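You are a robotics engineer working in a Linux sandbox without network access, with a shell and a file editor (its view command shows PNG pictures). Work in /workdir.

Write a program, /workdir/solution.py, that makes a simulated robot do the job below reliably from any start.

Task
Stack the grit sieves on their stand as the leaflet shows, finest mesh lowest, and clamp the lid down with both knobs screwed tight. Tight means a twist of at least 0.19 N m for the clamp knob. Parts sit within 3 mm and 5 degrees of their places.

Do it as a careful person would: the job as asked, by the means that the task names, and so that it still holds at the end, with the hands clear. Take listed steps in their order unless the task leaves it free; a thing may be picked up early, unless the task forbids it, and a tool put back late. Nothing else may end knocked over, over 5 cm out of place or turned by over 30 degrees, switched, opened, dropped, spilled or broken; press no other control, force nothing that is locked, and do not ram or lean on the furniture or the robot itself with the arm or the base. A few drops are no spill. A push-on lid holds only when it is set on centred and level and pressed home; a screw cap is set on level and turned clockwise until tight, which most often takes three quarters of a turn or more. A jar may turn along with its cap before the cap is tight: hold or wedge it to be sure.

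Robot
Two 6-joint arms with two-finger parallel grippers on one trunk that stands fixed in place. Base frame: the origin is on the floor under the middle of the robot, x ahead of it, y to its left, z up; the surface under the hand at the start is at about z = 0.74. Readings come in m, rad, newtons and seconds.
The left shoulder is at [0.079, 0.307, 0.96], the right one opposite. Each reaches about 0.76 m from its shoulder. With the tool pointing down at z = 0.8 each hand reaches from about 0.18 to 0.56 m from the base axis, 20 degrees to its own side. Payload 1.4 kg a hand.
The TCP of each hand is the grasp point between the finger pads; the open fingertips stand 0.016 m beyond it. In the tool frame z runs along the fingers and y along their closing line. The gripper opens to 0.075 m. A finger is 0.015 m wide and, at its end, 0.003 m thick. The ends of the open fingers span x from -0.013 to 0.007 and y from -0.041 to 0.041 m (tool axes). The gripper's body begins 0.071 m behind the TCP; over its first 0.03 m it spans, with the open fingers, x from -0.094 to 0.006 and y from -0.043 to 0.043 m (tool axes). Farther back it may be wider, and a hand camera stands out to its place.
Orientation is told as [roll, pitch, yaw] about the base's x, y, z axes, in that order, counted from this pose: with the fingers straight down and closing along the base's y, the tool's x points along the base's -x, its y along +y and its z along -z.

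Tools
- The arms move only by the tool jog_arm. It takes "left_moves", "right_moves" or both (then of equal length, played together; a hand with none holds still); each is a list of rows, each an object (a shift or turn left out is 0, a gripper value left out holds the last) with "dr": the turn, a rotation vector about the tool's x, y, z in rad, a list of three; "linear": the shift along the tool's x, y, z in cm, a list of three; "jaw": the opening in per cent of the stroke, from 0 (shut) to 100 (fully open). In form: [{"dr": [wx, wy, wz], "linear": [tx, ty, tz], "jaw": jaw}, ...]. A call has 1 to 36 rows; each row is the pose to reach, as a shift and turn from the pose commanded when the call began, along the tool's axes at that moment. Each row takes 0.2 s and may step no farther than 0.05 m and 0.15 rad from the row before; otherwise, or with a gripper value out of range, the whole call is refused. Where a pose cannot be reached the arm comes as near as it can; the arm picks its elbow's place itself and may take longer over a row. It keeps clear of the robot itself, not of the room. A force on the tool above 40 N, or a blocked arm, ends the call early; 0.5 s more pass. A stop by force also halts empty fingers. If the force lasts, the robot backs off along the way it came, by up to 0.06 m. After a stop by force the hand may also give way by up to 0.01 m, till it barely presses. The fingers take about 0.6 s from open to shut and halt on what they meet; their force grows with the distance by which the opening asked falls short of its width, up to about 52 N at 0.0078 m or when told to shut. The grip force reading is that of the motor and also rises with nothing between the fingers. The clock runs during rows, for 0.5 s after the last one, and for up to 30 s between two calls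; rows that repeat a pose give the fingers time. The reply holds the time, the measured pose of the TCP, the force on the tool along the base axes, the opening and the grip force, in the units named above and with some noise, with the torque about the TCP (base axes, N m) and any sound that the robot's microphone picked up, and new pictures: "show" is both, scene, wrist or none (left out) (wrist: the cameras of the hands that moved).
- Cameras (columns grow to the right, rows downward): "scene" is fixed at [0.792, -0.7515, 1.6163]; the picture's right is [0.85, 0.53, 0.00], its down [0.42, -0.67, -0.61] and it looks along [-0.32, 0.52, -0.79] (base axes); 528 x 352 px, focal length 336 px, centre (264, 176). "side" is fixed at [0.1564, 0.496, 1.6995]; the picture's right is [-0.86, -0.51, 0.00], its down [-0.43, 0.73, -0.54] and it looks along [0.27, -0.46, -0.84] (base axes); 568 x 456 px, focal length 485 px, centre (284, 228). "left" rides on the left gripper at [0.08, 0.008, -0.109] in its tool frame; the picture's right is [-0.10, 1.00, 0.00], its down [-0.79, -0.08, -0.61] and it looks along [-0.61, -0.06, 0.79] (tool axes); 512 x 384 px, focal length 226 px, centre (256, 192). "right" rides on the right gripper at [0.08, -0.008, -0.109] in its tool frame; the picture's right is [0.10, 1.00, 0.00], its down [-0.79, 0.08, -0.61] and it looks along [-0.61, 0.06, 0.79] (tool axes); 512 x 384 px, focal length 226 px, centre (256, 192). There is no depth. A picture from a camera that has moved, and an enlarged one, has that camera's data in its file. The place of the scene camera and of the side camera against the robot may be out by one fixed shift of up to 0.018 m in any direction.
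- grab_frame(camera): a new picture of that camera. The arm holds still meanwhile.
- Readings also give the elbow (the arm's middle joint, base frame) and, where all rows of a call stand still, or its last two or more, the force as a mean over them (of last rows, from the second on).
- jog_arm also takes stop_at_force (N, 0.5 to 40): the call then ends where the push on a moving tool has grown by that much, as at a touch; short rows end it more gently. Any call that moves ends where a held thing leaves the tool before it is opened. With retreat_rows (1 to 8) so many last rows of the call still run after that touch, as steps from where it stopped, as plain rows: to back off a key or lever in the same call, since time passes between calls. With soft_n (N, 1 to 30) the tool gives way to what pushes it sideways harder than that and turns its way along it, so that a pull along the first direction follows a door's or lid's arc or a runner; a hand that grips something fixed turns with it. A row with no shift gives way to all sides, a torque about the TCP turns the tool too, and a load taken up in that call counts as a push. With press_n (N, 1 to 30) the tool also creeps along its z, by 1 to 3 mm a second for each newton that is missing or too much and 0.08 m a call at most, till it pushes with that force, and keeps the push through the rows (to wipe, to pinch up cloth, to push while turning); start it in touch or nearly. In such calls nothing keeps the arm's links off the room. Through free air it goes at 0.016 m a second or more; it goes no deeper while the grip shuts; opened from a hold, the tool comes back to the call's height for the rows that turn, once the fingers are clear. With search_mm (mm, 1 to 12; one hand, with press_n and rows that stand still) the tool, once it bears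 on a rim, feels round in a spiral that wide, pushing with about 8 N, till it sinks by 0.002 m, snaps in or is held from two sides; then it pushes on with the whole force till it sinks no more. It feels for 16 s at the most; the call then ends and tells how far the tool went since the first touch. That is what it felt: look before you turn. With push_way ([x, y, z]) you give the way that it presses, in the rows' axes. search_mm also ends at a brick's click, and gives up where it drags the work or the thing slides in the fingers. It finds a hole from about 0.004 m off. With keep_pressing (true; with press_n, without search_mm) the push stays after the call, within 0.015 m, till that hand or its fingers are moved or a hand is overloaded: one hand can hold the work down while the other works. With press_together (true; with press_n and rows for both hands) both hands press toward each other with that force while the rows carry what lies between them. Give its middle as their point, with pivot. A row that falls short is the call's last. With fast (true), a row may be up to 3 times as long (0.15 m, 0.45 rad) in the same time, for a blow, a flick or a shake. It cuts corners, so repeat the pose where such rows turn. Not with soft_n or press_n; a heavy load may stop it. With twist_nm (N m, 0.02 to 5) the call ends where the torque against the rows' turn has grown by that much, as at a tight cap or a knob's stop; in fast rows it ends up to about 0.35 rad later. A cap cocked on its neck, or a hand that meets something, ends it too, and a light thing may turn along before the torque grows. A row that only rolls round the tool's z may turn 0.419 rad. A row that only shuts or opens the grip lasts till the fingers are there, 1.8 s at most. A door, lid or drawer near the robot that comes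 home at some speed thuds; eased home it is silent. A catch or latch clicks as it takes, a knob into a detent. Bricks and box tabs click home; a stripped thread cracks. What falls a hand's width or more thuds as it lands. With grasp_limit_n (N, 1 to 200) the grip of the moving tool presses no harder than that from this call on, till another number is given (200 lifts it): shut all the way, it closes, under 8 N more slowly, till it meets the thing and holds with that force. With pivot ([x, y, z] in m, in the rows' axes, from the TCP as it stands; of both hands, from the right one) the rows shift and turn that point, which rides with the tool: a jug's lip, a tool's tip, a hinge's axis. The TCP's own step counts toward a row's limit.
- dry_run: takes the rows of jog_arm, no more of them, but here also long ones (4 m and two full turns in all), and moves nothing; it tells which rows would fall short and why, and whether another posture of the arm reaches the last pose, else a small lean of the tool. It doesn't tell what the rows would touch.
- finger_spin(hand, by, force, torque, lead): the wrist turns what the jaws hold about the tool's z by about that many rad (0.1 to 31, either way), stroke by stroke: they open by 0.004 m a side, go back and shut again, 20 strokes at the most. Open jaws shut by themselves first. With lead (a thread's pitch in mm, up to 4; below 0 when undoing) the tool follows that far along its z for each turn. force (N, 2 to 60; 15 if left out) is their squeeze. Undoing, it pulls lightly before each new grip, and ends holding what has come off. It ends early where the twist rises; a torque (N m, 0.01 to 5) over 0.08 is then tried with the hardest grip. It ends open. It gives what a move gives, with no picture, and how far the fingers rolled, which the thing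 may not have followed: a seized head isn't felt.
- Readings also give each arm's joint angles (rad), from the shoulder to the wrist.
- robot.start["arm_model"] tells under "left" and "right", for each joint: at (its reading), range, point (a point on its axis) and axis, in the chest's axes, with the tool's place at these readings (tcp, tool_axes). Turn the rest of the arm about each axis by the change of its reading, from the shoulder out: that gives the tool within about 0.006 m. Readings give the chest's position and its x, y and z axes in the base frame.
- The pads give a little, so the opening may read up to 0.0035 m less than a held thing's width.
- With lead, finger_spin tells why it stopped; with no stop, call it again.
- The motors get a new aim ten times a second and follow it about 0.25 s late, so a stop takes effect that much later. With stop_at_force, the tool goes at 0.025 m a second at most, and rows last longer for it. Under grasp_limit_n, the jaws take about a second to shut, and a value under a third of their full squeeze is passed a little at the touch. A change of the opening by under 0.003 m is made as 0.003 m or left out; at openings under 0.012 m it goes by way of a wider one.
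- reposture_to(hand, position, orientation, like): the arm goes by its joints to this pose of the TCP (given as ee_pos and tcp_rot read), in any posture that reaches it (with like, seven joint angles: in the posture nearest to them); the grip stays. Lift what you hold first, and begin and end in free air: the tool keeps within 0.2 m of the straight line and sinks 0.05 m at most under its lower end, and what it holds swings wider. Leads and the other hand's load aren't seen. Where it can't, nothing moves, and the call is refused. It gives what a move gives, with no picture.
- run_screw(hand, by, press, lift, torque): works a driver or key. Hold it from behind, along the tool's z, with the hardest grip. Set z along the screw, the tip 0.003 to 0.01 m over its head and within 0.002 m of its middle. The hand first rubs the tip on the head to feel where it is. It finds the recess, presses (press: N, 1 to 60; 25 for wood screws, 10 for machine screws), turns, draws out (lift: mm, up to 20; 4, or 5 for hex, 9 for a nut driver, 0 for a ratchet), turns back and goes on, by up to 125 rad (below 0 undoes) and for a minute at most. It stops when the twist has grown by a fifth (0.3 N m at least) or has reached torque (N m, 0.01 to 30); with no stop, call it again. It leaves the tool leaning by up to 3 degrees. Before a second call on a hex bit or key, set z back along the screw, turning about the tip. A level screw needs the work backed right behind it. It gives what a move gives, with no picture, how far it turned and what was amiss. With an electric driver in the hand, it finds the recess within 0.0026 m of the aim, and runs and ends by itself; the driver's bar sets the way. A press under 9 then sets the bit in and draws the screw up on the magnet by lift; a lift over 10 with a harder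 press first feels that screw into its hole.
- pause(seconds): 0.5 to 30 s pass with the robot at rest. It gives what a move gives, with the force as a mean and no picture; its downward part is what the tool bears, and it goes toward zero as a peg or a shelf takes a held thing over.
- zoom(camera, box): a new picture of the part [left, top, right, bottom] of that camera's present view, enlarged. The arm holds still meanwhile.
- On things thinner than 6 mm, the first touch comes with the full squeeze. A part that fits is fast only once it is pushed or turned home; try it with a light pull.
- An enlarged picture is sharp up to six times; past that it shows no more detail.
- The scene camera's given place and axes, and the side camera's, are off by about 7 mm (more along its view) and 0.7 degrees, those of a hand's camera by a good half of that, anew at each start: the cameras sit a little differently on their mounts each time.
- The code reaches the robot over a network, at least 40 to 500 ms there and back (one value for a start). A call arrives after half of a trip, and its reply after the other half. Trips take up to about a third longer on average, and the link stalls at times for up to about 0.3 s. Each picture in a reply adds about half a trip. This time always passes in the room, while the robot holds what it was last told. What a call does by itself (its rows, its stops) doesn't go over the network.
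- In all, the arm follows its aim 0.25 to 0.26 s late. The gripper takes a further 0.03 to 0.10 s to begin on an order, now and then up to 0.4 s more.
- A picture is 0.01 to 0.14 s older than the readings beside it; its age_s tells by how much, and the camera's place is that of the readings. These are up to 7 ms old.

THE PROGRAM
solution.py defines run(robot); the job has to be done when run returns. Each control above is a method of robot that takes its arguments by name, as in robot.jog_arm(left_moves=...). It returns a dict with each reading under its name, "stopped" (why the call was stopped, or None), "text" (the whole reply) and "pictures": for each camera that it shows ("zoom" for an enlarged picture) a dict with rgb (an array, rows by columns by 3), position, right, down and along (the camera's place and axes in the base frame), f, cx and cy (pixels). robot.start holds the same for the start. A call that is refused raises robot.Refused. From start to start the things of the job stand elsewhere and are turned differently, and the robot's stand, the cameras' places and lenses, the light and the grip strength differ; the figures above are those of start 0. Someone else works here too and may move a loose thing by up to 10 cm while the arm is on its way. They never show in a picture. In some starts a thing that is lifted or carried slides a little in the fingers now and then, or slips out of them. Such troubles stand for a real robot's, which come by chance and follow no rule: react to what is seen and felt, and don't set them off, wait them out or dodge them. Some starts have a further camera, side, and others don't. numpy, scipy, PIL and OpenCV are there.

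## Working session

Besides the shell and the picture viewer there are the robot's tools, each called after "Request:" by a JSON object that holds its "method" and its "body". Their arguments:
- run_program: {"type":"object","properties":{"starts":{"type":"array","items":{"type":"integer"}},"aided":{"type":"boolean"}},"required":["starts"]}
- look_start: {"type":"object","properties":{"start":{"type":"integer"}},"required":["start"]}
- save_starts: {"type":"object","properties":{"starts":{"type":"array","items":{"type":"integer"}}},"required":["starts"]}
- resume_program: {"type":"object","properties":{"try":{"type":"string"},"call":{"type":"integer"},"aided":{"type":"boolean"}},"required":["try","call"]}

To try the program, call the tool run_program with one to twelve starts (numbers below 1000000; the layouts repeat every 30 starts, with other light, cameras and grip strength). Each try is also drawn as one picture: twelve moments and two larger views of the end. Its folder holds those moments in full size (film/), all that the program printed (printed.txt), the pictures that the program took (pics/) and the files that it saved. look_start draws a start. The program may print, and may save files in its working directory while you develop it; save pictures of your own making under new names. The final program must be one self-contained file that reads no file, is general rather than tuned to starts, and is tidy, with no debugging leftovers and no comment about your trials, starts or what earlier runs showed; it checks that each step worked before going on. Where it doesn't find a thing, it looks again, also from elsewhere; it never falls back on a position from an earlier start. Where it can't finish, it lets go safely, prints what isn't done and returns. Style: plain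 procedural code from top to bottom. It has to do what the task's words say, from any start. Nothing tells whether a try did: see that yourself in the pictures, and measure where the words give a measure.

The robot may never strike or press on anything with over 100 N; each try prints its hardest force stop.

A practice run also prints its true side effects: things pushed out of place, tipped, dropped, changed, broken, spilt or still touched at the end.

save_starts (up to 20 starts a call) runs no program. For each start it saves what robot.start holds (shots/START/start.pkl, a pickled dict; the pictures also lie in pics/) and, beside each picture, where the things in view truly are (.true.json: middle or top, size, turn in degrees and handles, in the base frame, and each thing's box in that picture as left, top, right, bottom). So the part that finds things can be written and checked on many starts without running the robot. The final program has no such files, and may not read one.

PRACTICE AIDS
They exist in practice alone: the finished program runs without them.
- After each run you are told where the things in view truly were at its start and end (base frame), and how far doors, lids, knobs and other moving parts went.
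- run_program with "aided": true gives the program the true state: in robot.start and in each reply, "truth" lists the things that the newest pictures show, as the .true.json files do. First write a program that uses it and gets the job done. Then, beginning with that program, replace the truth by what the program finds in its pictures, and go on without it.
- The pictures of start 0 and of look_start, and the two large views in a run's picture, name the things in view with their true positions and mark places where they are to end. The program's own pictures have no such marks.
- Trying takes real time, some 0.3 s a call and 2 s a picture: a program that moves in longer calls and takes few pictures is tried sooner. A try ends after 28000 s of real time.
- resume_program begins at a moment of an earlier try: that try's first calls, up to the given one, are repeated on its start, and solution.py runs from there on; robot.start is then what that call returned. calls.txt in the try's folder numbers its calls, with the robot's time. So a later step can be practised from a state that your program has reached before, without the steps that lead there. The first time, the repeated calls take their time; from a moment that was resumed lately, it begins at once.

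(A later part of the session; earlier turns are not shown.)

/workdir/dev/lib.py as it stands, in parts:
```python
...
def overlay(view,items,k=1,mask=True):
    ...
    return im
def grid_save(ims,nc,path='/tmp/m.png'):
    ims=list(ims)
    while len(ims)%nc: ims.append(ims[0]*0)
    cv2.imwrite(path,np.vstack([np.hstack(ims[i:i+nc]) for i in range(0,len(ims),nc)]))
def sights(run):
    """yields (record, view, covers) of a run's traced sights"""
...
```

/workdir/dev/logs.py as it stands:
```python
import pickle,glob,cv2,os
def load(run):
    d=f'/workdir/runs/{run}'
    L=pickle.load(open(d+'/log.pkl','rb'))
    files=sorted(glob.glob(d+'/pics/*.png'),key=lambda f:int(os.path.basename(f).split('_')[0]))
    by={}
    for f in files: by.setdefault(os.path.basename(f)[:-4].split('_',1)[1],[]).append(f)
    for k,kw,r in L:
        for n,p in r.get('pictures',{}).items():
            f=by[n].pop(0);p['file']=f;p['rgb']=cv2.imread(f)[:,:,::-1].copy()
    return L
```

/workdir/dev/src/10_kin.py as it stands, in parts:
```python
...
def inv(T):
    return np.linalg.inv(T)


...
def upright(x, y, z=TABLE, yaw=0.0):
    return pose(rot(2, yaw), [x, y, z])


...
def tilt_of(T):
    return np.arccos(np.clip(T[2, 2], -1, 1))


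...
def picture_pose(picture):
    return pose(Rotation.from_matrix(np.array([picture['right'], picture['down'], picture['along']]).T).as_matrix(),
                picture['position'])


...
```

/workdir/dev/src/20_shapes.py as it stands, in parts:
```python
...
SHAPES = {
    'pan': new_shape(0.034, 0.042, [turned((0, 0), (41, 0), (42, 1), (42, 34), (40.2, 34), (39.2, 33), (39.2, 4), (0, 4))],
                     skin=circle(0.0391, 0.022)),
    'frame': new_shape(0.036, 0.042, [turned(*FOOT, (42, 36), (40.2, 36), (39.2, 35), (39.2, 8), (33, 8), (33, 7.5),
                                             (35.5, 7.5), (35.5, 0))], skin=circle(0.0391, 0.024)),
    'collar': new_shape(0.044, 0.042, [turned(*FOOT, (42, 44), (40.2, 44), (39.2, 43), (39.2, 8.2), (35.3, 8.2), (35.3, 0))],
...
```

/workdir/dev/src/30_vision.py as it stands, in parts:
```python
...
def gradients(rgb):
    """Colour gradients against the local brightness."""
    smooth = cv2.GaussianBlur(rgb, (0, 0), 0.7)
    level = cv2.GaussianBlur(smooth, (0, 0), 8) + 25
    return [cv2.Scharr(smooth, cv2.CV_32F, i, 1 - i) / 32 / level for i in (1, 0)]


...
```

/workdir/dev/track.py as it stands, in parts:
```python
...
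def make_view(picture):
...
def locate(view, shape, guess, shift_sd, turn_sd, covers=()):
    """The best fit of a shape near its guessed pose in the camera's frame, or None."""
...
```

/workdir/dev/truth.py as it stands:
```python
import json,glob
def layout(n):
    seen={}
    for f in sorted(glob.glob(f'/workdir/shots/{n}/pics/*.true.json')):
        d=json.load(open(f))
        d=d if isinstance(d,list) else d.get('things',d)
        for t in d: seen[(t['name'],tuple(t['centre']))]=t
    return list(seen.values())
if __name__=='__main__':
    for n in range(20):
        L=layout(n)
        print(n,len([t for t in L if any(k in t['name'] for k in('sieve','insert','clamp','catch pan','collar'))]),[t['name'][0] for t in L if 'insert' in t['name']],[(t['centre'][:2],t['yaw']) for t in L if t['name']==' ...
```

Request:
{"method": "run_program", "body": {"starts": [20,21,22,23,24,25,26,27,28,29]}}

```text
start 20: the program ran to its end; ended at 1258 s after 653 calls; force stops 0; side effects: none; picture: runs/028_start20/film.png
truly, at the start (base frame, m): sieve stand middle [0.479, -0.285, 0.863], turned 180.0 degrees; catch pan middle [0.422, -0.091, 0.757], turned -5.0 degrees; sieve frame middle [0.563, -0.14, 0.758], turned 107.0 degrees; red mesh insert middle [0.563, -0.457, 0.752], turned 16.0 degrees; sieve frame middle [0.533, 0.066, 0.758], turned -164.0 degrees; yellow mesh insert middle [0.296, -0.687, 0.752], turned 78.0 degrees; sieve frame middle [0.644, 0.099, 0.758], turned 88.0 degrees; green mesh insert middle [0.257, -0.465, 0.752], turned 175.0 degrees; sieve frame middle [0.381, 0.068, 0.758], turned -171.0 degrees; blue mesh insert middle [0.386, -0.486, 0.752], turned -15.0 degrees; filling collar middle [0.505, 0.235, 0.762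], turned 37.0 degrees; sieve lid middle [0.505, -0.74, 0.755], turned 94.0 degrees; clamp bar middle [0.313, -0.263, 0.746], turned 88.0 degrees; clamp knob middle [0.261, -0.31, 0.747], turned -148.0 degrees; clamp knob middle [0.44, -0.611, 0.747], turned 2.0 degrees; small blue echeveria middle [0.336, 0.621, 0.77], turned -90.0 degrees
truly, at the end (base frame, m): sieve stand middle [0.479, -0.285, 0.863], turned 180.0 degrees; catch pan middle [0.479, -0.285, 0.773], turned -1.0 degrees; sieve frame middle [0.48, -0.285, 0.8], turned 108.0 degrees; red mesh insert middle [0.48, -0.285, 0.802], turned 106.0 degrees; sieve frame middle [0.48, -0.285, 0.828], turned -178.0 degrees; yellow mesh insert middle [0.481, -0.285, 0.83], turned -87.0 degrees; sieve frame middle [0.479, -0.286, 0.884], turned 90.0 degrees; green mesh insert middle [0.478, -0.285, 0.858], turned -54.0 degrees; sieve frame middle [0.479, -0.285, 0.856], turned 147.0 degrees; blue mesh insert middle [0.479, -0.286, 0.886], turned 83.0 degrees; filling collar middle [0.479, -0.285, 0.916], turned -60.0 degrees; sieve lid middle [0.479, -0.285, 0.945], turned 139.0 degrees; clamp bar middle [0.479, -0.284, 0.967], turned 179.0 degrees; clamp knob middle [0.557, -0.285, 0.98], turned -100.0 degrees; clamp knob middle [0.401, -0.284, 0.98], turned 23.0 degrees; small blue echeveria middle [0.336, 0.621, 0.77], turned -90.0 degrees
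A knob bears a twist of 0.34 N m.
A knob bears a twist of 0.33 N m.
The sieves are stacked and clamped.

start 21: the program ran to its end; ended at 1305 s after 644 calls; force stops 0; side effects: none; picture: runs/028_start21/film.png
truly, at the start (base frame, m): sieve stand middle [0.455, 0.27, 0.863], turned -179.0 degrees; catch pan middle [0.35, 0.416, 0.757], turned -76.0 degrees; sieve frame middle [0.499, 0.413, 0.758], turned 80.0 degrees; red mesh insert middle [0.564, 0.008, 0.752], turned -26.0 degrees; sieve frame middle [0.582, 0.554, 0.758], turned -5.0 degrees; yellow mesh insert middle [0.301, -0.09, 0.752], turned -142.0 degrees; sieve frame middle [0.512, 0.675, 0.758], turned 127.0 degrees; green mesh insert middle [0.434, 0.06, 0.752], turned -104.0 degrees; sieve frame middle [0.337, 0.538, 0.758], turned -89.0 degrees; blue mesh insert middle [0.428, -0.104, 0.752], turned 162.0 degrees; filling collar middle [0.295, 0.655, 0.762], turned 145.0 degrees; sieve lid middle [0.438, -0.221, 0.755], turned 93.0 degrees; clamp bar middle [0.236, 0.417, 0.746], turned 72.0 degrees; clamp knob middle [0.564, 0.13, 0.747], turned 66.0 degrees; clamp knob middle [0.312, -0.199, 0.747], turned 171.0 degrees
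truly, at the end (base frame, m): sieve stand middle [0.455, 0.271, 0.863], turned -179.0 degrees; catch pan middle [0.455, 0.271, 0.773], turned -125.0 degrees; sieve frame middle [0.456, 0.271, 0.8], turned 39.0 degrees; red mesh insert middle [0.455, 0.272, 0.802], turned 87.0 degrees; sieve frame middle [0.454, 0.272, 0.856], turned -38.0 degrees; yellow mesh insert middle [0.456, 0.272, 0.83], turned -133.0 degrees; sieve frame middle [0.455, 0.271, 0.884], turned 72.0 degrees; green mesh insert middle [0.454, 0.272, 0.858], turned -142.0 degrees; sieve frame middle [0.455, 0.271, 0.828], turned -145.0 degrees; blue mesh insert middle [0.455, 0.272, 0.886], turned 139.0 degrees; filling collar middle [0.454, 0.271, 0.916], turned 88.0 degrees; sieve lid middle [0.453, 0.271, 0.945], turned 93.0 degrees; clamp bar middle [0.454, 0.271, 0.967], turned 1.0 degrees; clamp knob middle [0.533, 0.272, 0.98], turned 64.0 degrees; clamp knob middle [0.377, 0.27, 0.98], turned -143.0 degrees
A knob bears a twist of 0.38 N m.
A knob bears a twist of 0.33 N m.
The sieves are stacked and clamped.

start 22: the program ran to its end; ended at 1483 s after 847 calls; force stops 0; side effects: none; picture: runs/028_start22/film.png
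truly, at the start (base frame, m): sieve stand middle [0.545, -0.207, 0.863], turned 6.0 degrees; catch pan middle [0.3, -0.145, 0.757], turned 6.0 degrees; sieve frame middle [0.608, -0.051, 0.758], turned 73.0 degrees; red mesh insert middle [0.611, -0.356, 0.752], turned -43.0 degrees; sieve frame middle [0.564, 0.078, 0.758], turned -79.0 degrees; yellow mesh insert middle [0.402, -0.398, 0.752], turned 107.0 degrees; sieve frame middle [0.52, 0.258, 0.758], turned -51.0 degrees; green mesh insert middle [0.387, -0.52, 0.752], turned 91.0 degrees; sieve frame middle [0.389, 0.096, 0.758], turned 171.0 degrees; blue mesh insert middle [0.604, -0.49, 0.752], turned -99.0 degrees; filling collar middle [0.354, 0.267, 0.762], turned -19.0 degrees; sieve lid middle [0.431, -0.632, 0.755], turned 147.0 degrees; clamp bar middle [0.393, -0.094, 0.746], turned -89.0 degrees; clamp knob middle [0.657, -0.568, 0.747], turned -163.0 degrees; clamp knob middle [0.307, -0.366, 0.747], turned 162.0 degrees; small blue echeveria middle [0.386, 0.671, 0.77], turned -90.0 degrees
truly, at the end (base frame, m): sieve stand middle [0.545, -0.207, 0.863], turned 6.0 degrees; catch pan middle [0.545, -0.207, 0.773], turned 30.0 degrees; sieve frame middle [0.545, -0.207, 0.8], turned 29.0 degrees; red mesh insert middle [0.546, -0.207, 0.802], turned 54.0 degrees; sieve frame middle [0.545, -0.207, 0.828], turned -67.0 degrees; yellow mesh insert middle [0.545, -0.207, 0.83], turned -156.0 degrees; sieve frame middle [0.545, -0.207, 0.884], turned -123.0 degrees; green mesh insert middle [0.545, -0.208, 0.858], turned -149.0 degrees; sieve frame middle [0.545, -0.207, 0.856], turned 140.0 degrees; blue mesh insert middle [0.545, -0.207, 0.886], turned -2.0 degrees; filling collar middle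 [0.545, -0.208, 0.916], turned -43.0 degrees; sieve lid middle [0.545, -0.208, 0.945], turned -160.0 degrees; clamp bar middle [0.545, -0.207, 0.967], turned -174.0 degrees; clamp knob middle [0.468, -0.215, 0.98], turned -144.0 degrees; clamp knob middle [0.623, -0.199, 0.98], turned -136.0 degrees; small blue echeveria middle [0.386, 0.671, 0.77], turned -90.0 degrees
A knob bears a twist of 0.40 N m.
A knob bears a twist of 0.34 N m.
The sieves are stacked and clamped.

start 23: the program ran to its end; ended at 1412 s after 648 calls; force stops 0; side effects: none; picture: runs/028_start23/film.png
truly, at the start (base frame, m): sieve stand middle [0.465, -0.211, 0.863], turned 75.0 degrees; catch pan middle [0.433, 0.031, 0.757], turned 41.0 degrees; sieve frame middle [0.608, 0.078, 0.758], turned 6.0 degrees; red mesh insert middle [0.422, -0.439, 0.752], turned -21.0 degrees; sieve frame middle [0.53, 0.216, 0.758], turned -106.0 degrees; yellow mesh insert middle [0.399, -0.569, 0.752], turned -81.0 degrees; sieve frame middle [0.434, 0.399, 0.758], turned -81.0 degrees; green mesh insert middle [0.612, -0.036, 0.752], turned -176.0 degrees; sieve frame middle [0.41, 0.174, 0.758], turned -74.0 degrees; blue mesh insert middle [0.309, -0.175, 0.752], turned -107.0 degrees; filling collar middle [0.319, 0.343, 0.762], turned 172.0 degrees; sieve lid middle [0.561, -0.42, 0.755], turned -77.0 degrees; clamp bar middle [0.305, 0.094, 0.746], turned 104.0 degrees; clamp knob middle [0.65, -0.289, 0.747], turned -132.0 degrees; clamp knob middle [0.51, -0.621, 0.747], turned 120.0 degrees; small blue echeveria middle [0.386, 0.771, 0.77], turned -90.0 degrees
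truly, at the end (base frame, m): sieve stand middle [0.464, -0.211, 0.863], turned 75.0 degrees; catch pan middle [0.465, -0.211, 0.773], turned 53.0 degrees; sieve frame middle [0.465, -0.211, 0.8], turned -14.0 degrees; red mesh insert middle [0.465, -0.21, 0.802], turned -5.0 degrees; sieve frame middle [0.466, -0.211, 0.856], turned -154.0 degrees; yellow mesh insert middle [0.465, -0.211, 0.83], turned -51.0 degrees; sieve frame middle [0.466, -0.212, 0.884], turned 174.0 degrees; green mesh insert middle [0.467, -0.211, 0.858], turned 177.0 degrees; sieve frame middle [0.466, -0.212, 0.828], turned -66.0 degrees; blue mesh insert middle [0.465, -0.212, 0.886], turned -130.0 degrees; filling collar middle [0.466, -0.212, 0.916], turned 67.0 degrees; sieve lid middle [0.465, -0.212, 0.945], turned -54.0 degrees; clamp bar middle [0.464, -0.211, 0.967], turned 74.0 degrees; clamp knob middle [0.485, -0.136, 0.98], turned -137.0 degrees; clamp knob middle [0.444, -0.286, 0.98], turned 134.0 degrees
A knob bears a twist of 0.34 N m.
A knob bears a twist of 0.35 N m.
The sieves are stacked and clamped.

start 24: the program ran to its end; ended at 864 s after 363 calls; force stops 0; side effects: none; picture: runs/028_start24/film.png
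truly, at the start (base frame, m): sieve stand middle [0.457, 0.158, 0.863], turned -90.0 degrees; catch pan middle [0.296, 0.306, 0.757], turned -114.0 degrees; sieve frame middle [0.543, 0.324, 0.758], turned 0.0 degrees; red mesh insert middle [0.546, -0.006, 0.752], turned 0.0 degrees; sieve frame middle [0.532, 0.432, 0.758], turned 81.0 degrees; yellow mesh insert middle [0.396, -0.049, 0.752], turned -35.0 degrees; sieve frame middle [0.575, 0.539, 0.758], turned -4.0 degrees; green mesh insert middle [0.258, -0.082, 0.752], turned -18.0 degrees; sieve frame middle [0.397, 0.442, 0.758], turned -106.0 degrees; blue mesh insert middle [0.543, -0.18, 0.752], turned 168.0 degrees; filling collar middle [0.386, 0.571, 0.762], turned 30.0 degrees; sieve lid middle [0.35, -0.231, 0.755], turned 161.0 degrees; clamp bar middle [0.286, 0.138, 0.746], turned 46.0 degrees; clamp knob middle [0.251, -0.368, 0.747], turned 168.0 degrees; clamp knob middle [0.328, -0.39, 0.747], turned 27.0 degrees
truly, at the end (base frame, m): sieve stand middle [0.457, 0.158, 0.863], turned -90.0 degrees; catch pan middle [0.457, 0.157, 0.773], turned 159.0 degrees; sieve frame middle [0.457, 0.157, 0.8], turned -18.0 degrees; red mesh insert middle [0.458, 0.157, 0.802], turned -8.0 degrees; sieve frame middle [0.457, 0.157, 0.828], turned -15.0 degrees; yellow mesh insert middle [0.457, 0.156, 0.83], turned 3.0 degrees; sieve frame middle [0.457, 0.158, 0.884], turned -90.0 degrees; green mesh insert middle [0.457, 0.158, 0.858], turned 33.0 degrees; sieve frame middle [0.457, 0.157, 0.856], turned 159.0 degrees; blue mesh insert middle [0.457, 0.159, 0.886], turned -161.0 degrees; filling collar middle [0.386, 0.571, 0.762], turned 30.0 degrees; sieve lid middle [0.35, -0.231, 0.755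], turned 161.0 degrees; clamp bar middle [0.286, 0.138, 0.746], turned 46.0 degrees; clamp knob middle [0.251, -0.368, 0.747], turned 168.0 degrees; clamp knob middle [0.328, -0.39, 0.747], turned 27.0 degrees
The pan slipped out of the fingers.
Not done, could not seat the blue insert. Left to do: seat the blue insert, seat the collar, seat the lid, seat the bar, seat the knob, seat the knob, tighten the knobs.

start 25: the program ran to its end; ended at 1513 s after 787 calls; force stops 0; side effects: none; picture: runs/028_start25/film.png
truly, at the start (base frame, m): sieve stand middle [0.414, 0.203, 0.863], turned -92.0 degrees; catch pan middle [0.2, 0.356, 0.757], turned -53.0 degrees; sieve frame middle [0.433, 0.37, 0.758], turned -80.0 degrees; red mesh insert middle [0.228, 0.003, 0.752], turned 115.0 degrees; sieve frame middle [0.404, 0.519, 0.758], turned -78.0 degrees; yellow mesh insert middle [0.259, -0.12, 0.752], turned -94.0 degrees; sieve frame middle [0.448, 0.707, 0.758], turned -141.0 degrees; green mesh insert middle [0.384, 0.032, 0.752], turned -146.0 degrees; sieve frame middle [0.273, 0.512, 0.758], turned 119.0 degrees; blue mesh insert middle [0.415, -0.103, 0.752], turned -84.0 degrees; filling collar middle [0.245, 0.673, 0.762], turned -139.0 degrees; sieve lid middle [0.306, -0.24, 0.755], turned -136.0 degrees; clamp bar middle [0.306, 0.235, 0.746], turned -87.0 degrees; clamp knob middle [0.586, -0.036, 0.747], turned -137.0 degrees; clamp knob middle [0.336, -0.054, 0.747], turned -44.0 degrees; leaflet middle [0.667, 0.299, 0.873], turned -74.0 degrees
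truly, at the end (base frame, m): sieve stand middle [0.414, 0.203, 0.863], turned -92.0 degrees; catch pan middle [0.415, 0.203, 0.773], turned 156.0 degrees; sieve frame middle [0.414, 0.203, 0.8], turned 147.0 degrees; red mesh insert middle [0.413, 0.203, 0.802], turned 175.0 degrees; sieve frame middle [0.414, 0.202, 0.828], turned 173.0 degrees; yellow mesh insert middle [0.415, 0.202, 0.83], turned -42.0 degrees; sieve frame middle [0.413, 0.203, 0.884], turned 94.0 degrees; green mesh insert middle [0.412, 0.202, 0.858], turned -119.0 degrees; sieve frame middle [0.413, 0.202, 0.856], turned 4.0 degrees; blue mesh insert middle [0.412, 0.204, 0.886], turned -55.0 degrees; filling collar middle [0.413, 0.204, 0.916], turned 108.0 degrees; sieve lid middle [0.414, 0.204, 0.945], turned -90.0 degrees; clamp bar middle [0.413, 0.203, 0.967], turned 87.0 degrees; clamp knob middle [0.411, 0.125, 0.98], turned -150.0 degrees; clamp knob middle [0.417, 0.281, 0.98], turned -42.0 degrees
A knob bears a twist of 0.30 N m.
A knob bears a twist of 0.35 N m.
The sieves are stacked and clamped.

start 26: the program ran to its end; ended at 1556 s after 675 calls; force stops 0; side effects: none; picture: runs/028_start26/film.png
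truly, at the start (base frame, m): sieve stand middle [0.452, -0.272, 0.863], turned -177.0 degrees; catch pan middle [0.299, -0.076, 0.757], turned -89.0 degrees; sieve frame middle [0.438, -0.09, 0.758], turned -57.0 degrees; red mesh insert middle [0.285, -0.487, 0.752], turned 139.0 degrees; sieve frame middle [0.455, 0.089, 0.758], turned -149.0 degrees; yellow mesh insert middle [0.277, -0.633, 0.752], turned 28.0 degrees; sieve frame middle [0.521, 0.228, 0.758], turned -153.0 degrees; green mesh insert middle [0.544, -0.531, 0.752], turned 179.0 degrees; sieve frame middle [0.31, 0.055, 0.758], turned 87.0 degrees; blue mesh insert middle [0.364, -0.779, 0.752], turned 62.0 degrees; filling collar middle [0.369, 0.275, 0.762], turned 120.0 degrees; sieve lid middle [0.422, -0.63, 0.755], turned -8.0 degrees; clamp bar middle [0.273, -0.232, 0.746], turned -82.0 degrees; clamp knob middle [0.487, -0.438, 0.747], turned -159.0 degrees; clamp knob middle [0.397, -0.452, 0.747], turned 29.0 degrees
truly, at the end (base frame, m): sieve stand middle [0.452, -0.272, 0.863], turned -177.0 degrees; catch pan middle [0.451, -0.271, 0.773], turned -99.0 degrees; sieve frame middle [0.451, -0.271, 0.8], turned -55.0 degrees; red mesh insert middle [0.451, -0.27, 0.802], turned 118.0 degrees; sieve frame middle [0.451, -0.272, 0.856], turned 164.0 degrees; yellow mesh insert middle [0.45, -0.271, 0.83], turned -166.0 degrees; sieve frame middle [0.452, -0.272, 0.884], turned -147.0 degrees; green mesh insert middle [0.451, -0.272, 0.858], turned -77.0 degrees; sieve frame middle [0.451, -0.271, 0.828], turned 47.0 degrees; blue mesh insert middle [0.451, -0.272, 0.886], turned 55.0 degrees; filling collar middle [0.451, -0.272, 0.916], turned 92.0 degrees; sieve lid middle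 [0.451, -0.273, 0.945], turned 45.0 degrees; clamp bar middle [0.452, -0.272, 0.967], turned 3.0 degrees; clamp knob middle [0.529, -0.268, 0.98], turned -162.0 degrees; clamp knob middle [0.374, -0.277, 0.98], turned 23.0 degrees; small blue echeveria middle [0.336, 0.621, 0.77], turned -90.0 degrees
A knob bears a twist of 0.41 N m.
A knob bears a twist of 0.36 N m.
The sieves are stacked and clamped.

start 27: the program ran to its end; ended at 1473 s after 683 calls; force stops 0; side effects: none; picture: runs/028_start27/film.png
truly, at the start (base frame, m): sieve stand middle [0.499, 0.008, 0.863], turned -113.0 degrees; catch pan middle [0.376, 0.227, 0.757], turned -97.0 degrees; sieve frame middle [0.549, 0.221, 0.758], turned 96.0 degrees; red mesh insert middle [0.255, 0.061, 0.752], turned -97.0 degrees; sieve frame middle [0.591, 0.351, 0.758], turned -108.0 degrees; yellow mesh insert middle [0.407, -0.232, 0.752], turned 18.0 degrees; sieve frame middle [0.48, 0.538, 0.758], turned -81.0 degrees; green mesh insert middle [0.309, -0.11, 0.752], turned 46.0 degrees; sieve frame middle [0.443, 0.348, 0.758], turned -79.0 degrees; blue mesh insert middle [0.525, -0.29, 0.752], turned 52.0 degrees; filling collar middle [0.269, 0.426, 0.762], turned 83.0 degrees; sieve lid middle [0.386, -0.427, 0.755], turned -180.0 degrees; clamp bar middle [0.261, 0.234, 0.746], turned -92.0 degrees; clamp knob middle [0.566, -0.191, 0.747], turned 13.0 degrees; clamp knob middle [0.419, -0.349, 0.747], turned 48.0 degrees
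truly, at the end (base frame, m): sieve stand middle [0.499, 0.008, 0.863], turned -113.0 degrees; catch pan middle [0.499, 0.008, 0.773], turned -140.0 degrees; sieve frame middle [0.499, 0.009, 0.8], turned 41.0 degrees; red mesh insert middle [0.499, 0.01, 0.802], turned -60.0 degrees; sieve frame middle [0.499, 0.009, 0.856], turned 164.0 degrees; yellow mesh insert middle [0.5, 0.009, 0.83], turned -5.0 degrees; sieve frame middle [0.499, 0.009, 0.884], turned 171.0 degrees; green mesh insert middle [0.498, 0.009, 0.858], turned 84.0 degrees; sieve frame middle [0.499, 0.009, 0.828], turned -172.0 degrees; blue mesh insert middle [0.499, 0.008, 0.886], turned 38.0 degrees; filling collar middle [0.499, 0.009, 0.916], turned -17.0 degrees; sieve lid middle [0.5, 0.008, 0.945], turned -120.0 degrees; clamp bar middle [0.498, 0.008, 0.967], turned -113.0 degrees; clamp knob middle [0.529, 0.08, 0.98], turned 53.0 degrees; clamp knob middle [0.469, -0.064, 0.98], turned 68.0 degrees
A knob bears a twist of 0.35 N m.
A knob bears a twist of 0.33 N m.
The sieves are stacked and clamped.

start 28: the program ran to its end; ended at 1477 s after 687 calls; force stops 0; side effects: none; picture: runs/028_start28/film.png
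truly, at the start (base frame, m): sieve stand middle [0.516, -0.098, 0.863], turned -89.0 degrees; catch pan middle [0.42, 0.075, 0.757], turned -97.0 degrees; sieve frame middle [0.577, 0.068, 0.758], turned 4.0 degrees; red mesh insert middle [0.451, -0.286, 0.752], turned -68.0 degrees; sieve frame middle [0.618, 0.199, 0.758], turned -67.0 degrees; yellow mesh insert middle [0.342, -0.425, 0.752], turned -150.0 degrees; sieve frame middle [0.457, 0.378, 0.758], turned -161.0 degrees; green mesh insert middle [0.464, -0.565, 0.752], turned 108.0 degrees; sieve frame middle [0.301, 0.125, 0.758], turned -100.0 degrees; blue mesh insert middle [0.627, -0.356, 0.752], turned 29.0 degrees; filling collar middle [0.472, 0.241, 0.762], turned -1.0 degrees; sieve lid middle [0.638, -0.583, 0.755], turned 82.0 degrees; clamp bar middle [0.327, -0.104, 0.746], turned 58.0 degrees; clamp knob middle [0.324, -0.243, 0.747], turned 41.0 degrees; clamp knob middle [0.314, -0.323, 0.747], turned 3.0 degrees; small blue echeveria middle [0.386, 0.771, 0.77], turned -90.0 degrees
truly, at the end (base frame, m): sieve stand middle [0.516, -0.098, 0.863], turned -89.0 degrees; catch pan middle [0.517, -0.099, 0.773], turned -120.0 degrees; sieve frame middle [0.517, -0.099, 0.8], turned 10.0 degrees; red mesh insert middle [0.517, -0.098, 0.802], turned -61.0 degrees; sieve frame middle [0.519, -0.099, 0.856], turned -115.0 degrees; yellow mesh insert middle [0.519, -0.1, 0.83], turned -118.0 degrees; sieve frame middle [0.519, -0.099, 0.884], turned 142.0 degrees; green mesh insert middle [0.52, -0.099, 0.858], turned 155.0 degrees; sieve frame middle [0.518, -0.099, 0.828], turned -98.0 degrees; blue mesh insert middle [0.52, -0.099, 0.886], turned 51.0 degrees; filling collar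 middle [0.518, -0.099, 0.916], turned -24.0 degrees; sieve lid middle [0.517, -0.099, 0.945], turned 134.0 degrees; clamp bar middle [0.516, -0.098, 0.967], turned -90.0 degrees; clamp knob middle [0.517, -0.176, 0.98], turned 2.0 degrees; clamp knob middle [0.515, -0.02, 0.98], turned 53.0 degrees; small blue echeveria middle [0.386, 0.771, 0.77], turned -90.0 degrees
A knob bears a twist of 0.35 N m.
A knob bears a twist of 0.36 N m.
The sieves are stacked and clamped.

start 29: the program ran to its end; ended at 1293 s after 692 calls; force stops 0; side effects: none; picture: runs/028_start29/film.png
truly, at the start (base frame, m): sieve stand middle [0.486, 0.129, 0.863], turned -87.0 degrees; catch pan middle [0.381, 0.31, 0.757], turned -86.0 degrees; sieve frame middle [0.491, 0.553, 0.758], turned -120.0 degrees; red mesh insert middle [0.533, -0.127, 0.752], turned -163.0 degrees; sieve frame middle [0.538, 0.335, 0.758], turned -83.0 degrees; yellow mesh insert middle [0.34, -0.288, 0.752], turned 91.0 degrees; sieve frame middle [0.265, 0.38, 0.758], turned 14.0 degrees; green mesh insert middle [0.367, -0.079, 0.752], turned -69.0 degrees; sieve frame middle [0.258, 0.148, 0.758], turned 79.0 degrees; blue mesh insert middle [0.25, -0.011, 0.752], turned -68.0 degrees; filling collar middle [0.373, 0.523, 0.762], turned -176.0 degrees; sieve lid middle [0.531, -0.361, 0.755], turned -125.0 degrees; clamp bar middle [0.36, 0.089, 0.746], turned -80.0 degrees; clamp knob middle [0.628, -0.245, 0.747], turned 168.0 degrees; clamp knob middle [0.351, -0.398, 0.747], turned -73.0 degrees
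truly, at the end (base frame, m): sieve stand middle [0.486, 0.129, 0.863], turned -87.0 degrees; catch pan middle [0.485, 0.129, 0.773], turned -145.0 degrees; sieve frame middle [0.485, 0.129, 0.884], turned 136.0 degrees; red mesh insert middle [0.485, 0.129, 0.802], turned -134.0 degrees; sieve frame middle [0.485, 0.129, 0.8], turned -145.0 degrees; yellow mesh insert middle [0.485, 0.13, 0.83], turned 53.0 degrees; sieve frame middle [0.485, 0.13, 0.856], turned -94.0 degrees; green mesh insert middle [0.486, 0.129, 0.858], turned -16.0 degrees; sieve frame middle [0.486, 0.129, 0.828], turned 37.0 degrees; blue mesh insert middle [0.486, 0.129, 0.886], turned -6.0 degrees; filling collar middle [0.486, 0.129, 0.916], turned 111.0 degrees; sieve lid middle [0.486, 0.128, 0.945], turned -81.0 degrees; clamp bar middle [0.486, 0.129, 0.967], turned -87.0 degrees; clamp knob middle [0.49, 0.051, 0.98], turned -178.0 degrees; clamp knob middle [0.482, 0.207, 0.98], turned -3.0 degrees
A knob bears a twist of 0.46 N m.
A knob bears a twist of 0.41 N m.
The sieves are stacked and clamped.
```

```bash
cd /workdir/runs/028_start24 && ls pics | wc -l && tail -2 calls.txt && awk '{printf "%s%s ", ($4=="zoom"?"Z":"j"), ($4=="zoom"?++n"@"$1:"")}' calls.txt | tail -c 900; ls pics | tail -2; cat pics/$(ls pics | grep json | tail -1)
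```

```text
342
362 859.9 s zoom
363 864.2 s jog_arm
192 Z87@193 j j j j j Z88@199 j Z89@201 Z90@202 j Z91@204 j j j j Z92@209 j Z93@211 j j j Z94@215 j j j Z95@219 j Z96@221 j Z97@223 Z98@224 j Z99@226 j j j j Z100@231 j Z101@233 j j j Z102@237 j Z103@239 Z104@240 j j j j j Z105@246 j j Z106@249 Z107@250 j Z108@252 j j j j Z109@257 j Z110@259 j j j Z111@263 j j j Z112@267 j j j Z113@271 j Z114@273 Z115@274 j j Z116@277 Z117@278 j Z118@280 Z119@281 j j Z120@284 Z121@285 j j Z122@288 Z123@289 j Z124@291 Z125@292 j Z126@294 Z127@295 j Z128@297 Z129@298 j j Z130@301 Z131@302 j Z132@304 Z133@305 j j Z134@308 Z135@309 j Z136@311 Z137@312 j Z138@314 Z139@315 j j Z140@318 Z141@319 j Z142@321 Z143@322 j Z144@324 Z145@325 j j Z146@328 Z147@329 j Z148@331 Z149@332 j j Z150@335 Z151@336 j j Z152@339 Z153@340 j j Z154@343 Z155@344 j Z156@346 Z157@347 j Z158@349 Z159@350 j Z160@352 Z161@353 j Z162@355 Z163@356 j Z164@358 Z165@359 j Z166@361 Z167@362 j 411_zoom.json
411_zoom.png
{"position": [0.1665, -0.4714, 1.1248], "right": [0.7223, 0.6905, -0.039], "down": [0.4323, -0.4068, 0.8048], "along": [0.5398, -0.5982, -0.5923], "f": 424.4, "cx": 30.1, "cy": 361.4, "age_s": 0.027}
```

```bash
cd /workdir/dev && cat > mz.py <<'E'
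import sys,glob,cv2,numpy as np
"""python mz.py RUN cols scale n,n,.. : montage of a run's n-th zoom pictures"""
fs=sorted(glob.glob(f'/workdir/runs/{sys.argv[1]}/pics/*_zoom.png'),key=lambda f:int(f.split('/')[-1].split('_')[0]))
nc,k=int(sys.argv[2]),float(sys.argv[3]);ims=[]
for n in sys.argv[4].split(','):
    im=cv2.resize(cv2.imread(fs[int(n)-1]),(int(512*k),int(384*k)),interpolation=cv2.INTER_AREA);cv2.putText(im,n,(3,16),0,.6,(0,255,255),2);ims.append(im)
while len(ims)%nc: ims.append(ims[0]*0)
cv2.imwrite('/tmp/m.png',np.vstack([np.hstack(ims[i:i+nc]) for i in range(0,len(ims),nc)]))
E
python mz.py 028_start24 4 0.7 99,100,101,102,103,104,105,106,107,108,109,110
```

```text
(no output)
```

View /tmp/m.png

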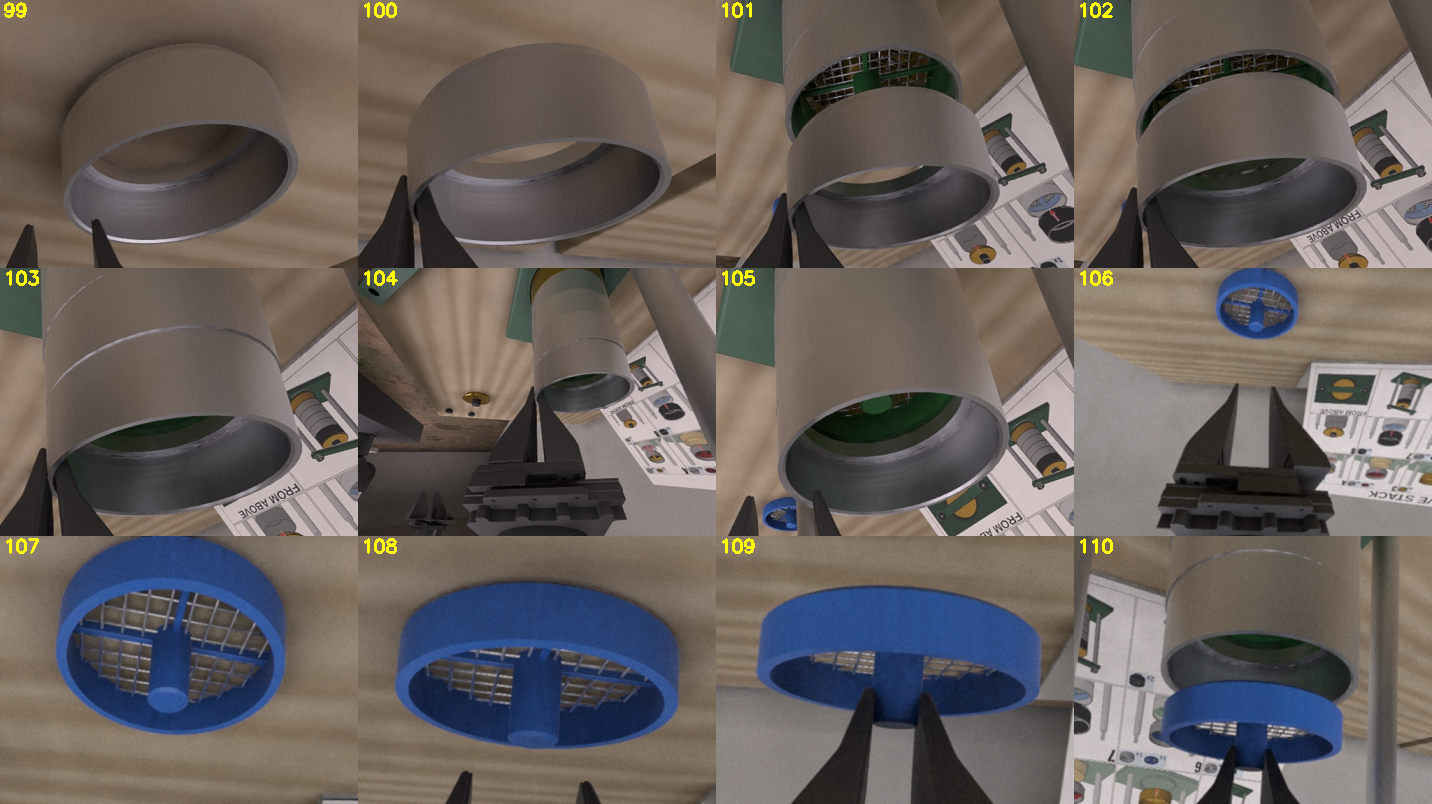

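```bash
cd /workdir/dev && python mz.py 028_start24 4 0.7 111,112,113,114; sed -n '255,276p' /workdir/runs/028_start24/calls.txt | tr '\n' ';'
```

```text
255 552.2 s jog_arm;256 555.0 s jog_arm;257 555.5 s zoom;258 561.3 s jog_arm;259 561.7 s zoom;260 564.3 s jog_arm;261 566.1 s jog_arm;262 567.9 s jog_arm;263 568.4 s zoom;264 570.8 s jog_arm;265 572.5 s jog_arm;266 574.3 s jog_arm;267 574.8 s zoom;268 578.6 s jog_arm;269 580.6 s jog_arm;270 582.8 s jog_arm;271 583.3 s zoom;272 585.9 s jog_arm;273 586.3 s zoom;274 587.2 s zoom;275 599.3 s jog_arm;276 604.1 s jog_arm;
```

View /tmp/m.png

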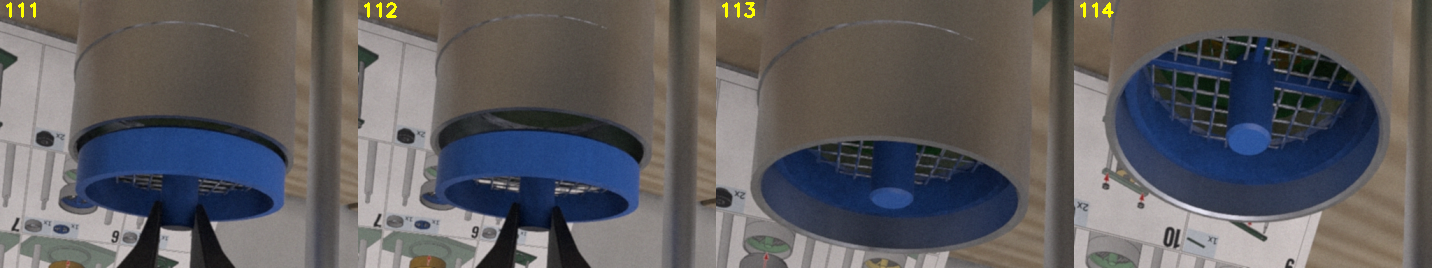

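```bash
cd /workdir/dev && export OMP_NUM_THREADS=1 && cat > c1.py <<'E'
from lib import *
from collections import defaultdict
D=defaultdict(list)
for d in sorted(glob.glob('/workdir/runs/02[0146]*')):
    if not os.path.exists(d+'/sights.pkl'): continue
    at,S=pickle.load(open(d+'/sights.pkl','rb'))
    for s in S:
        n=s['name'] if s['sds']==(.003,.003,.04) else s['name'].split()[-1]
        D[(s['sds'],n)].append((s['fit'].score if s['fit'] else 0,d[14:17]+d[23:]+':%d'%s['no']))
for k in sorted(D):
    v=sorted(D[k]);sc=[a for a,b in v]
    print(k,len(v),np.percentile(sc,[0,2,10,50]).round(2),[b for a,b in v[:3] if a<.33])
E
python c1.py; cat > c2.py <<'E'
from lib import *
import json
def pic(run,n):
    f=sorted(glob.glob(f'/workdir/runs/{run}/pics/*_zoom.png'),key=lambda f:int(f.split('/')[-1].split('_')[0]))[n-1]
    p=json.load(open(f[:-4]+'.json'));p['rgb']=cv2.imread(f)[:,:,::-1];return p
if __name__=='__main__':
  ims=[]
  for n in (113,114):
    p=pic('028_start24',n);v=make_view(p);cam=picture_pose(p)
    f=locate(v,SHAPES['frame'],inv(cam)@upright(.457,.158,.866),.01,.01,.05);print('frame',f.score,v.grain)
    G=f.T@upright(0,0,.008);g=locate(v,SHAPES['insert'],G,.003,.003,.04,[(SHAPES['frame'],f.T)]);print(g.score,g.share,1000*(inv(G)@g.T)[:3,3],tilt_of(inv(G)@g.T))
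    ims.append(overlay(v,[(SHAPES['frame'],f.T,(0,255,255)),(SHAPES['insert'],g.T,(0,255,0),[(SHAPES['frame'],f.T)])]))
  grid_save(ims,2)
E
python c2.py
```

```text
((0.0002, 0.0002, 0.001), 'stand') 115 [0.   0.39 0.44 0.55] ['026129:244']
((0.001, 0.001, 0.02), 'bar') 231 [0.43 0.55 0.61 0.73] []
((0.001, 0.001, 0.02), 'collar') 139 [0.41 0.42 0.47 0.58] []
((0.001, 0.001, 0.02), 'frame') 647 [0.34 0.39 0.43 0.52] []
((0.001, 0.001, 0.02), 'insert') 670 [0.   0.23 0.51 0.6 ] ['02011:100', '02012:108', '02012:116']
((0.001, 0.001, 0.02), 'knob') 513 [0.37 0.49 0.59 0.75] []
((0.001, 0.001, 0.02), 'lid') 132 [0.52 0.56 0.6  0.67] []
((0.001, 0.001, 0.02), 'pan') 189 [0.46 0.52 0.56 0.64] []
((0.0013, 0.0013, 0.002), 'stand') 213 [0.   0.26 0.35 0.48] ['02015:262', '02018:366', '02018:383']
((0.002, 0.001, 0.003), 'stand') 118 [0.32 0.33 0.36 0.47] ['026127:34', '02133:198', '02134:177']
((0.002, 0.002, 0.03), 'bar') 231 [0.4  0.5  0.6  0.73] []
((0.002, 0.002, 0.03), 'collar') 139 [0.41 0.42 0.47 0.59] []
((0.002, 0.002, 0.03), 'frame') 647 [0.18 0.39 0.43 0.51] ['026123:23', '026125:23', '0200:22']
((0.002, 0.002, 0.03), 'insert') 670 [0.   0.16 0.5  0.6 ] ['02011:99', '02012:107', '02012:115']
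((0.002, 0.002, 0.03), 'knob') 513 [0.37 0.48 0.59 0.75] []
((0.002, 0.002, 0.03), 'lid') 132 [0.52 0.56 0.6  0.67] []
((0.002, 0.002, 0.03), 'pan') 189 [0.46 0.52 0.56 0.64] []
((0.003, 0.003, 0.01), 'collar') 74 [0.52 0.52 0.56 0.66] []
((0.003, 0.003, 0.01), 'frame') 786 [0.3  0.34 0.39 0.5 ] ['026127:100', '026127:103', '02147:65']
((0.003, 0.003, 0.01), 'pan') 102 [0.39 0.42 0.47 0.57] []
((0.003, 0.003, 0.01), 'stand') 225 [0.31 0.34 0.4  0.5 ] ['02015:161', '0207:23', '02011:367']
((0.003, 0.003, 0.02), 'bar') 79 [0.07 0.45 0.63 0.75] ['026138:183']
((0.003, 0.003, 0.02), 'collar') 58 [0.48 0.5  0.56 0.62] []
((0.003, 0.003, 0.02), 'frame') 319 [0.02 0.07 0.45 0.54] ['02016:78', '026126:27', '026126:30']
((0.003, 0.003, 0.02), 'insert') 283 [0.02 0.5  0.6  0.66] ['02147:127', '024120:34', '026135:136']
((0.003, 0.003, 0.02), 'knob') 296 [0.4  0.44 0.49 0.62] []
((0.003, 0.003, 0.02), 'lid') 58 [0.56 0.57 0.61 0.71] []
((0.003, 0.003, 0.02), 'pan') 84 [0.02 0.04 0.54 0.63] ['0207:1', '0208:1', '026122:1']
((0.003, 0.003, 0.04), 'bar') 52 [0.03 0.04 0.58 0.7 ] ['026138:189', '026138:184', '026122:219']
((0.003, 0.003, 0.04), 'blue insert') 48 [0.27 0.28 0.31 0.4 ] ['026122:171', '0202:130', '026127:144']
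((0.003, 0.003, 0.04), 'collar') 29 [0.44 0.45 0.47 0.56] []
((0.003, 0.003, 0.04), 'frame') 142 [0.05 0.11 0.43 0.51] ['026124:101', '026124:104', '026124:103']
((0.003, 0.003, 0.04), 'green insert') 46 [0.28 0.28 0.3  0.36] ['026123:120', '026127:111', '0202:97']
((0.003, 0.003, 0.04), 'knob') 70 [0.14 0.42 0.49 0.59] ['02015:488']
((0.003, 0.003, 0.04), 'lid') 30 [0.62 0.63 0.67 0.75] []
((0.003, 0.003, 0.04), 'pan') 39 [0.47 0.5  0.55 0.63] []
((0.003, 0.003, 0.04), 'red insert') 66 [0.13 0.23 0.33 0.42] ['024131:44', '024131:47', '024131:50']
((0.003, 0.003, 0.04), 'yellow insert') 47 [0.31 0.31 0.33 0.39] ['02011:270', '02143:76', '026124:96']
frame 0.1356364119460981 0.017793307080864906
0.20410522756189808 0.4790697674418605 [0.4797 1.4352 0.6914] 0.035450648261824494
frame 0.18249452511780256 0.018368814140558243
0.2366623405380127 0.5651074589127687 [-1.7811 -0.2693  2.1466] 0.023731269550528983
```

```bash
cd /workdir/dev && export OMP_NUM_THREADS=1 && cat > c3.py <<'E'
from c2 import *
def noise(rgb):
    x=np.float32(rgb);k=np.outer([1,-2,1],[1,-2,1]).astype(np.float32)
    return np.mean(np.sort(abs(cv2.filter2D(x,-1,k)).ravel())[:int(x.size*.8)])/6/.56
if __name__=='__main__':
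  for s in range(20,30):
    run=f'028_start{s}';fs=sorted(glob.glob(f'/workdir/runs/{run}/pics/*_zoom.png'),key=lambda f:int(f.split('/')[-1].split('_')[0]))
    G=[]
    for f in fs[::2]:
        p=json.load(open(f[:-4]+'.json'));p['rgb']=cv2.imread(f)[:,:,::-1];gx,gy=gradients(np.float32(p['rgb']))
        G.append((np.sqrt(np.percentile((gx*gx+gy*gy).sum(2),35)),noise(p['rgb']),p['rgb'].mean(),p['f']))
    G=np.array(G);z=G[:,3]>500
    print(s,'left',G[1:7,:3].mean(0).round(4),'right',G[9:14,:3].mean(0).round(4),'close grain',np.percentile(G[z,0],[10,50,90]).round(4))
E
python c3.py; ls /workdir/shots; ls /workdir/runs/028_start24/pics | head -12
```

```text
20 left [  0.0115   0.574  106.8834] right [  0.015    1.011  107.1657] close grain [0.0104 0.0139 0.0164]
21 left [  0.0119   0.6998 129.2896] right [  0.0126   1.1452 117.6763] close grain [0.0072 0.009  0.012 ]
22 left [  0.0104   0.4731 121.0581] right [  0.0162   1.4899 129.7598] close grain [0.0104 0.0157 0.0181]
23 left [  0.0144   1.0223 113.3528] right [  0.0118   0.8475 125.333 ] close grain [0.0089 0.0108 0.0143]
24 left [  0.0113   0.6401 107.5184] right [  0.0142   1.1827 115.7038] close grain [0.008 0.01  0.016]
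25 left [  0.0127   0.9886 120.4727] right [  0.0121   0.9654 118.2736] close grain [0.0097 0.0118 0.0157]
26 left [  0.0128   0.9819 142.3265] right [  0.0106   0.687  132.434 ] close grain [0.0076 0.0094 0.0121]
27 left [  0.0125   0.7867 119.4587] right [  0.009    0.519  115.9544] close grain [0.0071 0.0102 0.0125]
28 left [  0.0111   0.5738 124.1014] right [  0.0102   0.5539 131.2097] close grain [0.0066 0.0082 0.0104]
29 left [  0.0133   1.2003 142.8416] right [  0.0083   0.6032 156.2818] close grain [0.0071 0.0118 0.0142]
0
1
10
11
12
13
14
15
16
17
18
19
2
3
4
5
6
7
8
9
000_left.json
000_left.png
000_right.json
000_right.png
000_scene.json
000_scene.png
000_side.json
000_side.png
006_zoom.json
006_zoom.png
007_zoom.json
007_zoom.png
```

```bash
cd /workdir/dev && export OMP_NUM_THREADS=1 && cat > c4.py <<'E'
from c2 import *
import lib
for sig in (.7,1.,1.3,1.6,2.):
  def gradients(rgb):
    smooth = cv2.GaussianBlur(rgb, (0, 0), sig)
    level = cv2.GaussianBlur(smooth, (0, 0), 8) + 25
    return [cv2.Scharr(smooth, cv2.CV_32F, i, 1 - i) / 32 / level for i in (1, 0)]
  lib.gradients=gradients;line='%.1f'%sig
  for n in (105,113,114):
    p=pic('028_start24',n);v=make_view(p);cam=picture_pose(p)
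    f=locate(v,SHAPES['frame'],inv(cam)@upright(.457,.158,.866),.01,.01,.05)
    G=f.T@upright(0,0,.008);g=locate(v,SHAPES['insert'],G,.003,.003,.04,[(SHAPES['frame'],f.T)])
    line+=' | grain %.4f frame %.2f %s ins %.2f %s'%(v.grain,f.score,(1000*(cam@f.T)[:3,3]-[457,158,866]).round(1),g.score,(1000*(inv(G)@g.T)[:3,3]).round(1))
  print(line)
cv2.imwrite('/tmp/m.png',cv2.resize(p['rgb'][100:330,20:260,::-1],None,fx=3,fy=3,interpolation=cv2.INTER_NEAREST)*2)
E
python c4.py
```

```text
0.7 | grain 0.0083 frame 0.45 [ 7.9 -4.7 -1.6] ins 0.12 [-1.2  1.8 -2.4] | grain 0.0178 frame 0.14 [-5.  16.2 19.8] ins 0.20 [0.5 1.4 0.7] | grain 0.0184 frame 0.18 [ 0.4 19.9 19.4] ins 0.24 [-1.8 -0.3  2.1]
1.0 | grain 0.0067 frame 0.42 [ 7.9 -4.7 -1.6] ins 0.13 [-1.1  1.7 -2.5] | grain 0.0132 frame 0.14 [-5.1 16.1 19.7] ins 0.20 [1.5 2.  1.8] | grain 0.0141 frame 0.19 [ 0.4 19.9 19.4] ins 0.26 [-1.7 -0.1  2.1]
1.3 | grain 0.0058 frame 0.39 [ 7.9 -4.7 -1.6] ins 0.17 [-3.1  4.  -6.9] | grain 0.0101 frame 0.15 [-5.1 16.1 19.7] ins 0.22 [1.5 2.  1.9] | grain 0.0113 frame 0.18 [ 0.5 19.9 19.4] ins 0.26 [-1.7 -0.1  2. ]
1.6 | grain 0.0053 frame 0.35 [ 7.9 -4.7 -1.6] ins 0.14 [-3.3  4.2 -6.8] | grain 0.0081 frame 0.15 [-5.1 16.1 19.7] ins 0.28 [2.  2.2 1.7] | grain 0.0094 frame 0.15 [-0.1 20.2 19.7] ins 0.25 [-1.1 -0.6  1.7]
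2.0 | grain 0.0050 frame 0.28 [ 7.9 -4.7 -1.6] ins 0.13 [-2.   2.1 -7.8] | grain 0.0064 frame 0.15 [-5.1 16.2 19.7] ins 0.25 [1.7 2.1 1.8] | grain 0.0080 frame 0.14 [ 3.4 21.4 18.2] ins 0.22 [-4.1 -1.   2.7]
```

```bash
cd /workdir/dev && export OMP_NUM_THREADS=1 && sed -i 's/upright(.457,.158,.866),.01,.01,.05);print/upright(.457,.168,.876),.012,.015,.08);print/; s/grid_save(ims,2)/grid_save([cv2.convertScaleAbs(cv2.resize(i,None,fx=1.4,fy=1.4),alpha=1.6) for i in ims],2)/' c2.py && python c2.py
```

```text
frame 0.14502849024650147 0.017793307080864906
0.20479108011305844 0.38895558223289317 [1.5699 2.0822 1.8726] 0.03826852347464109
frame 0.18626456159186405 0.018368814140558243
0.2609111423144151 0.5653798256537983 [-1.8823 -0.5599  1.7686] 0.05157129516305169
```

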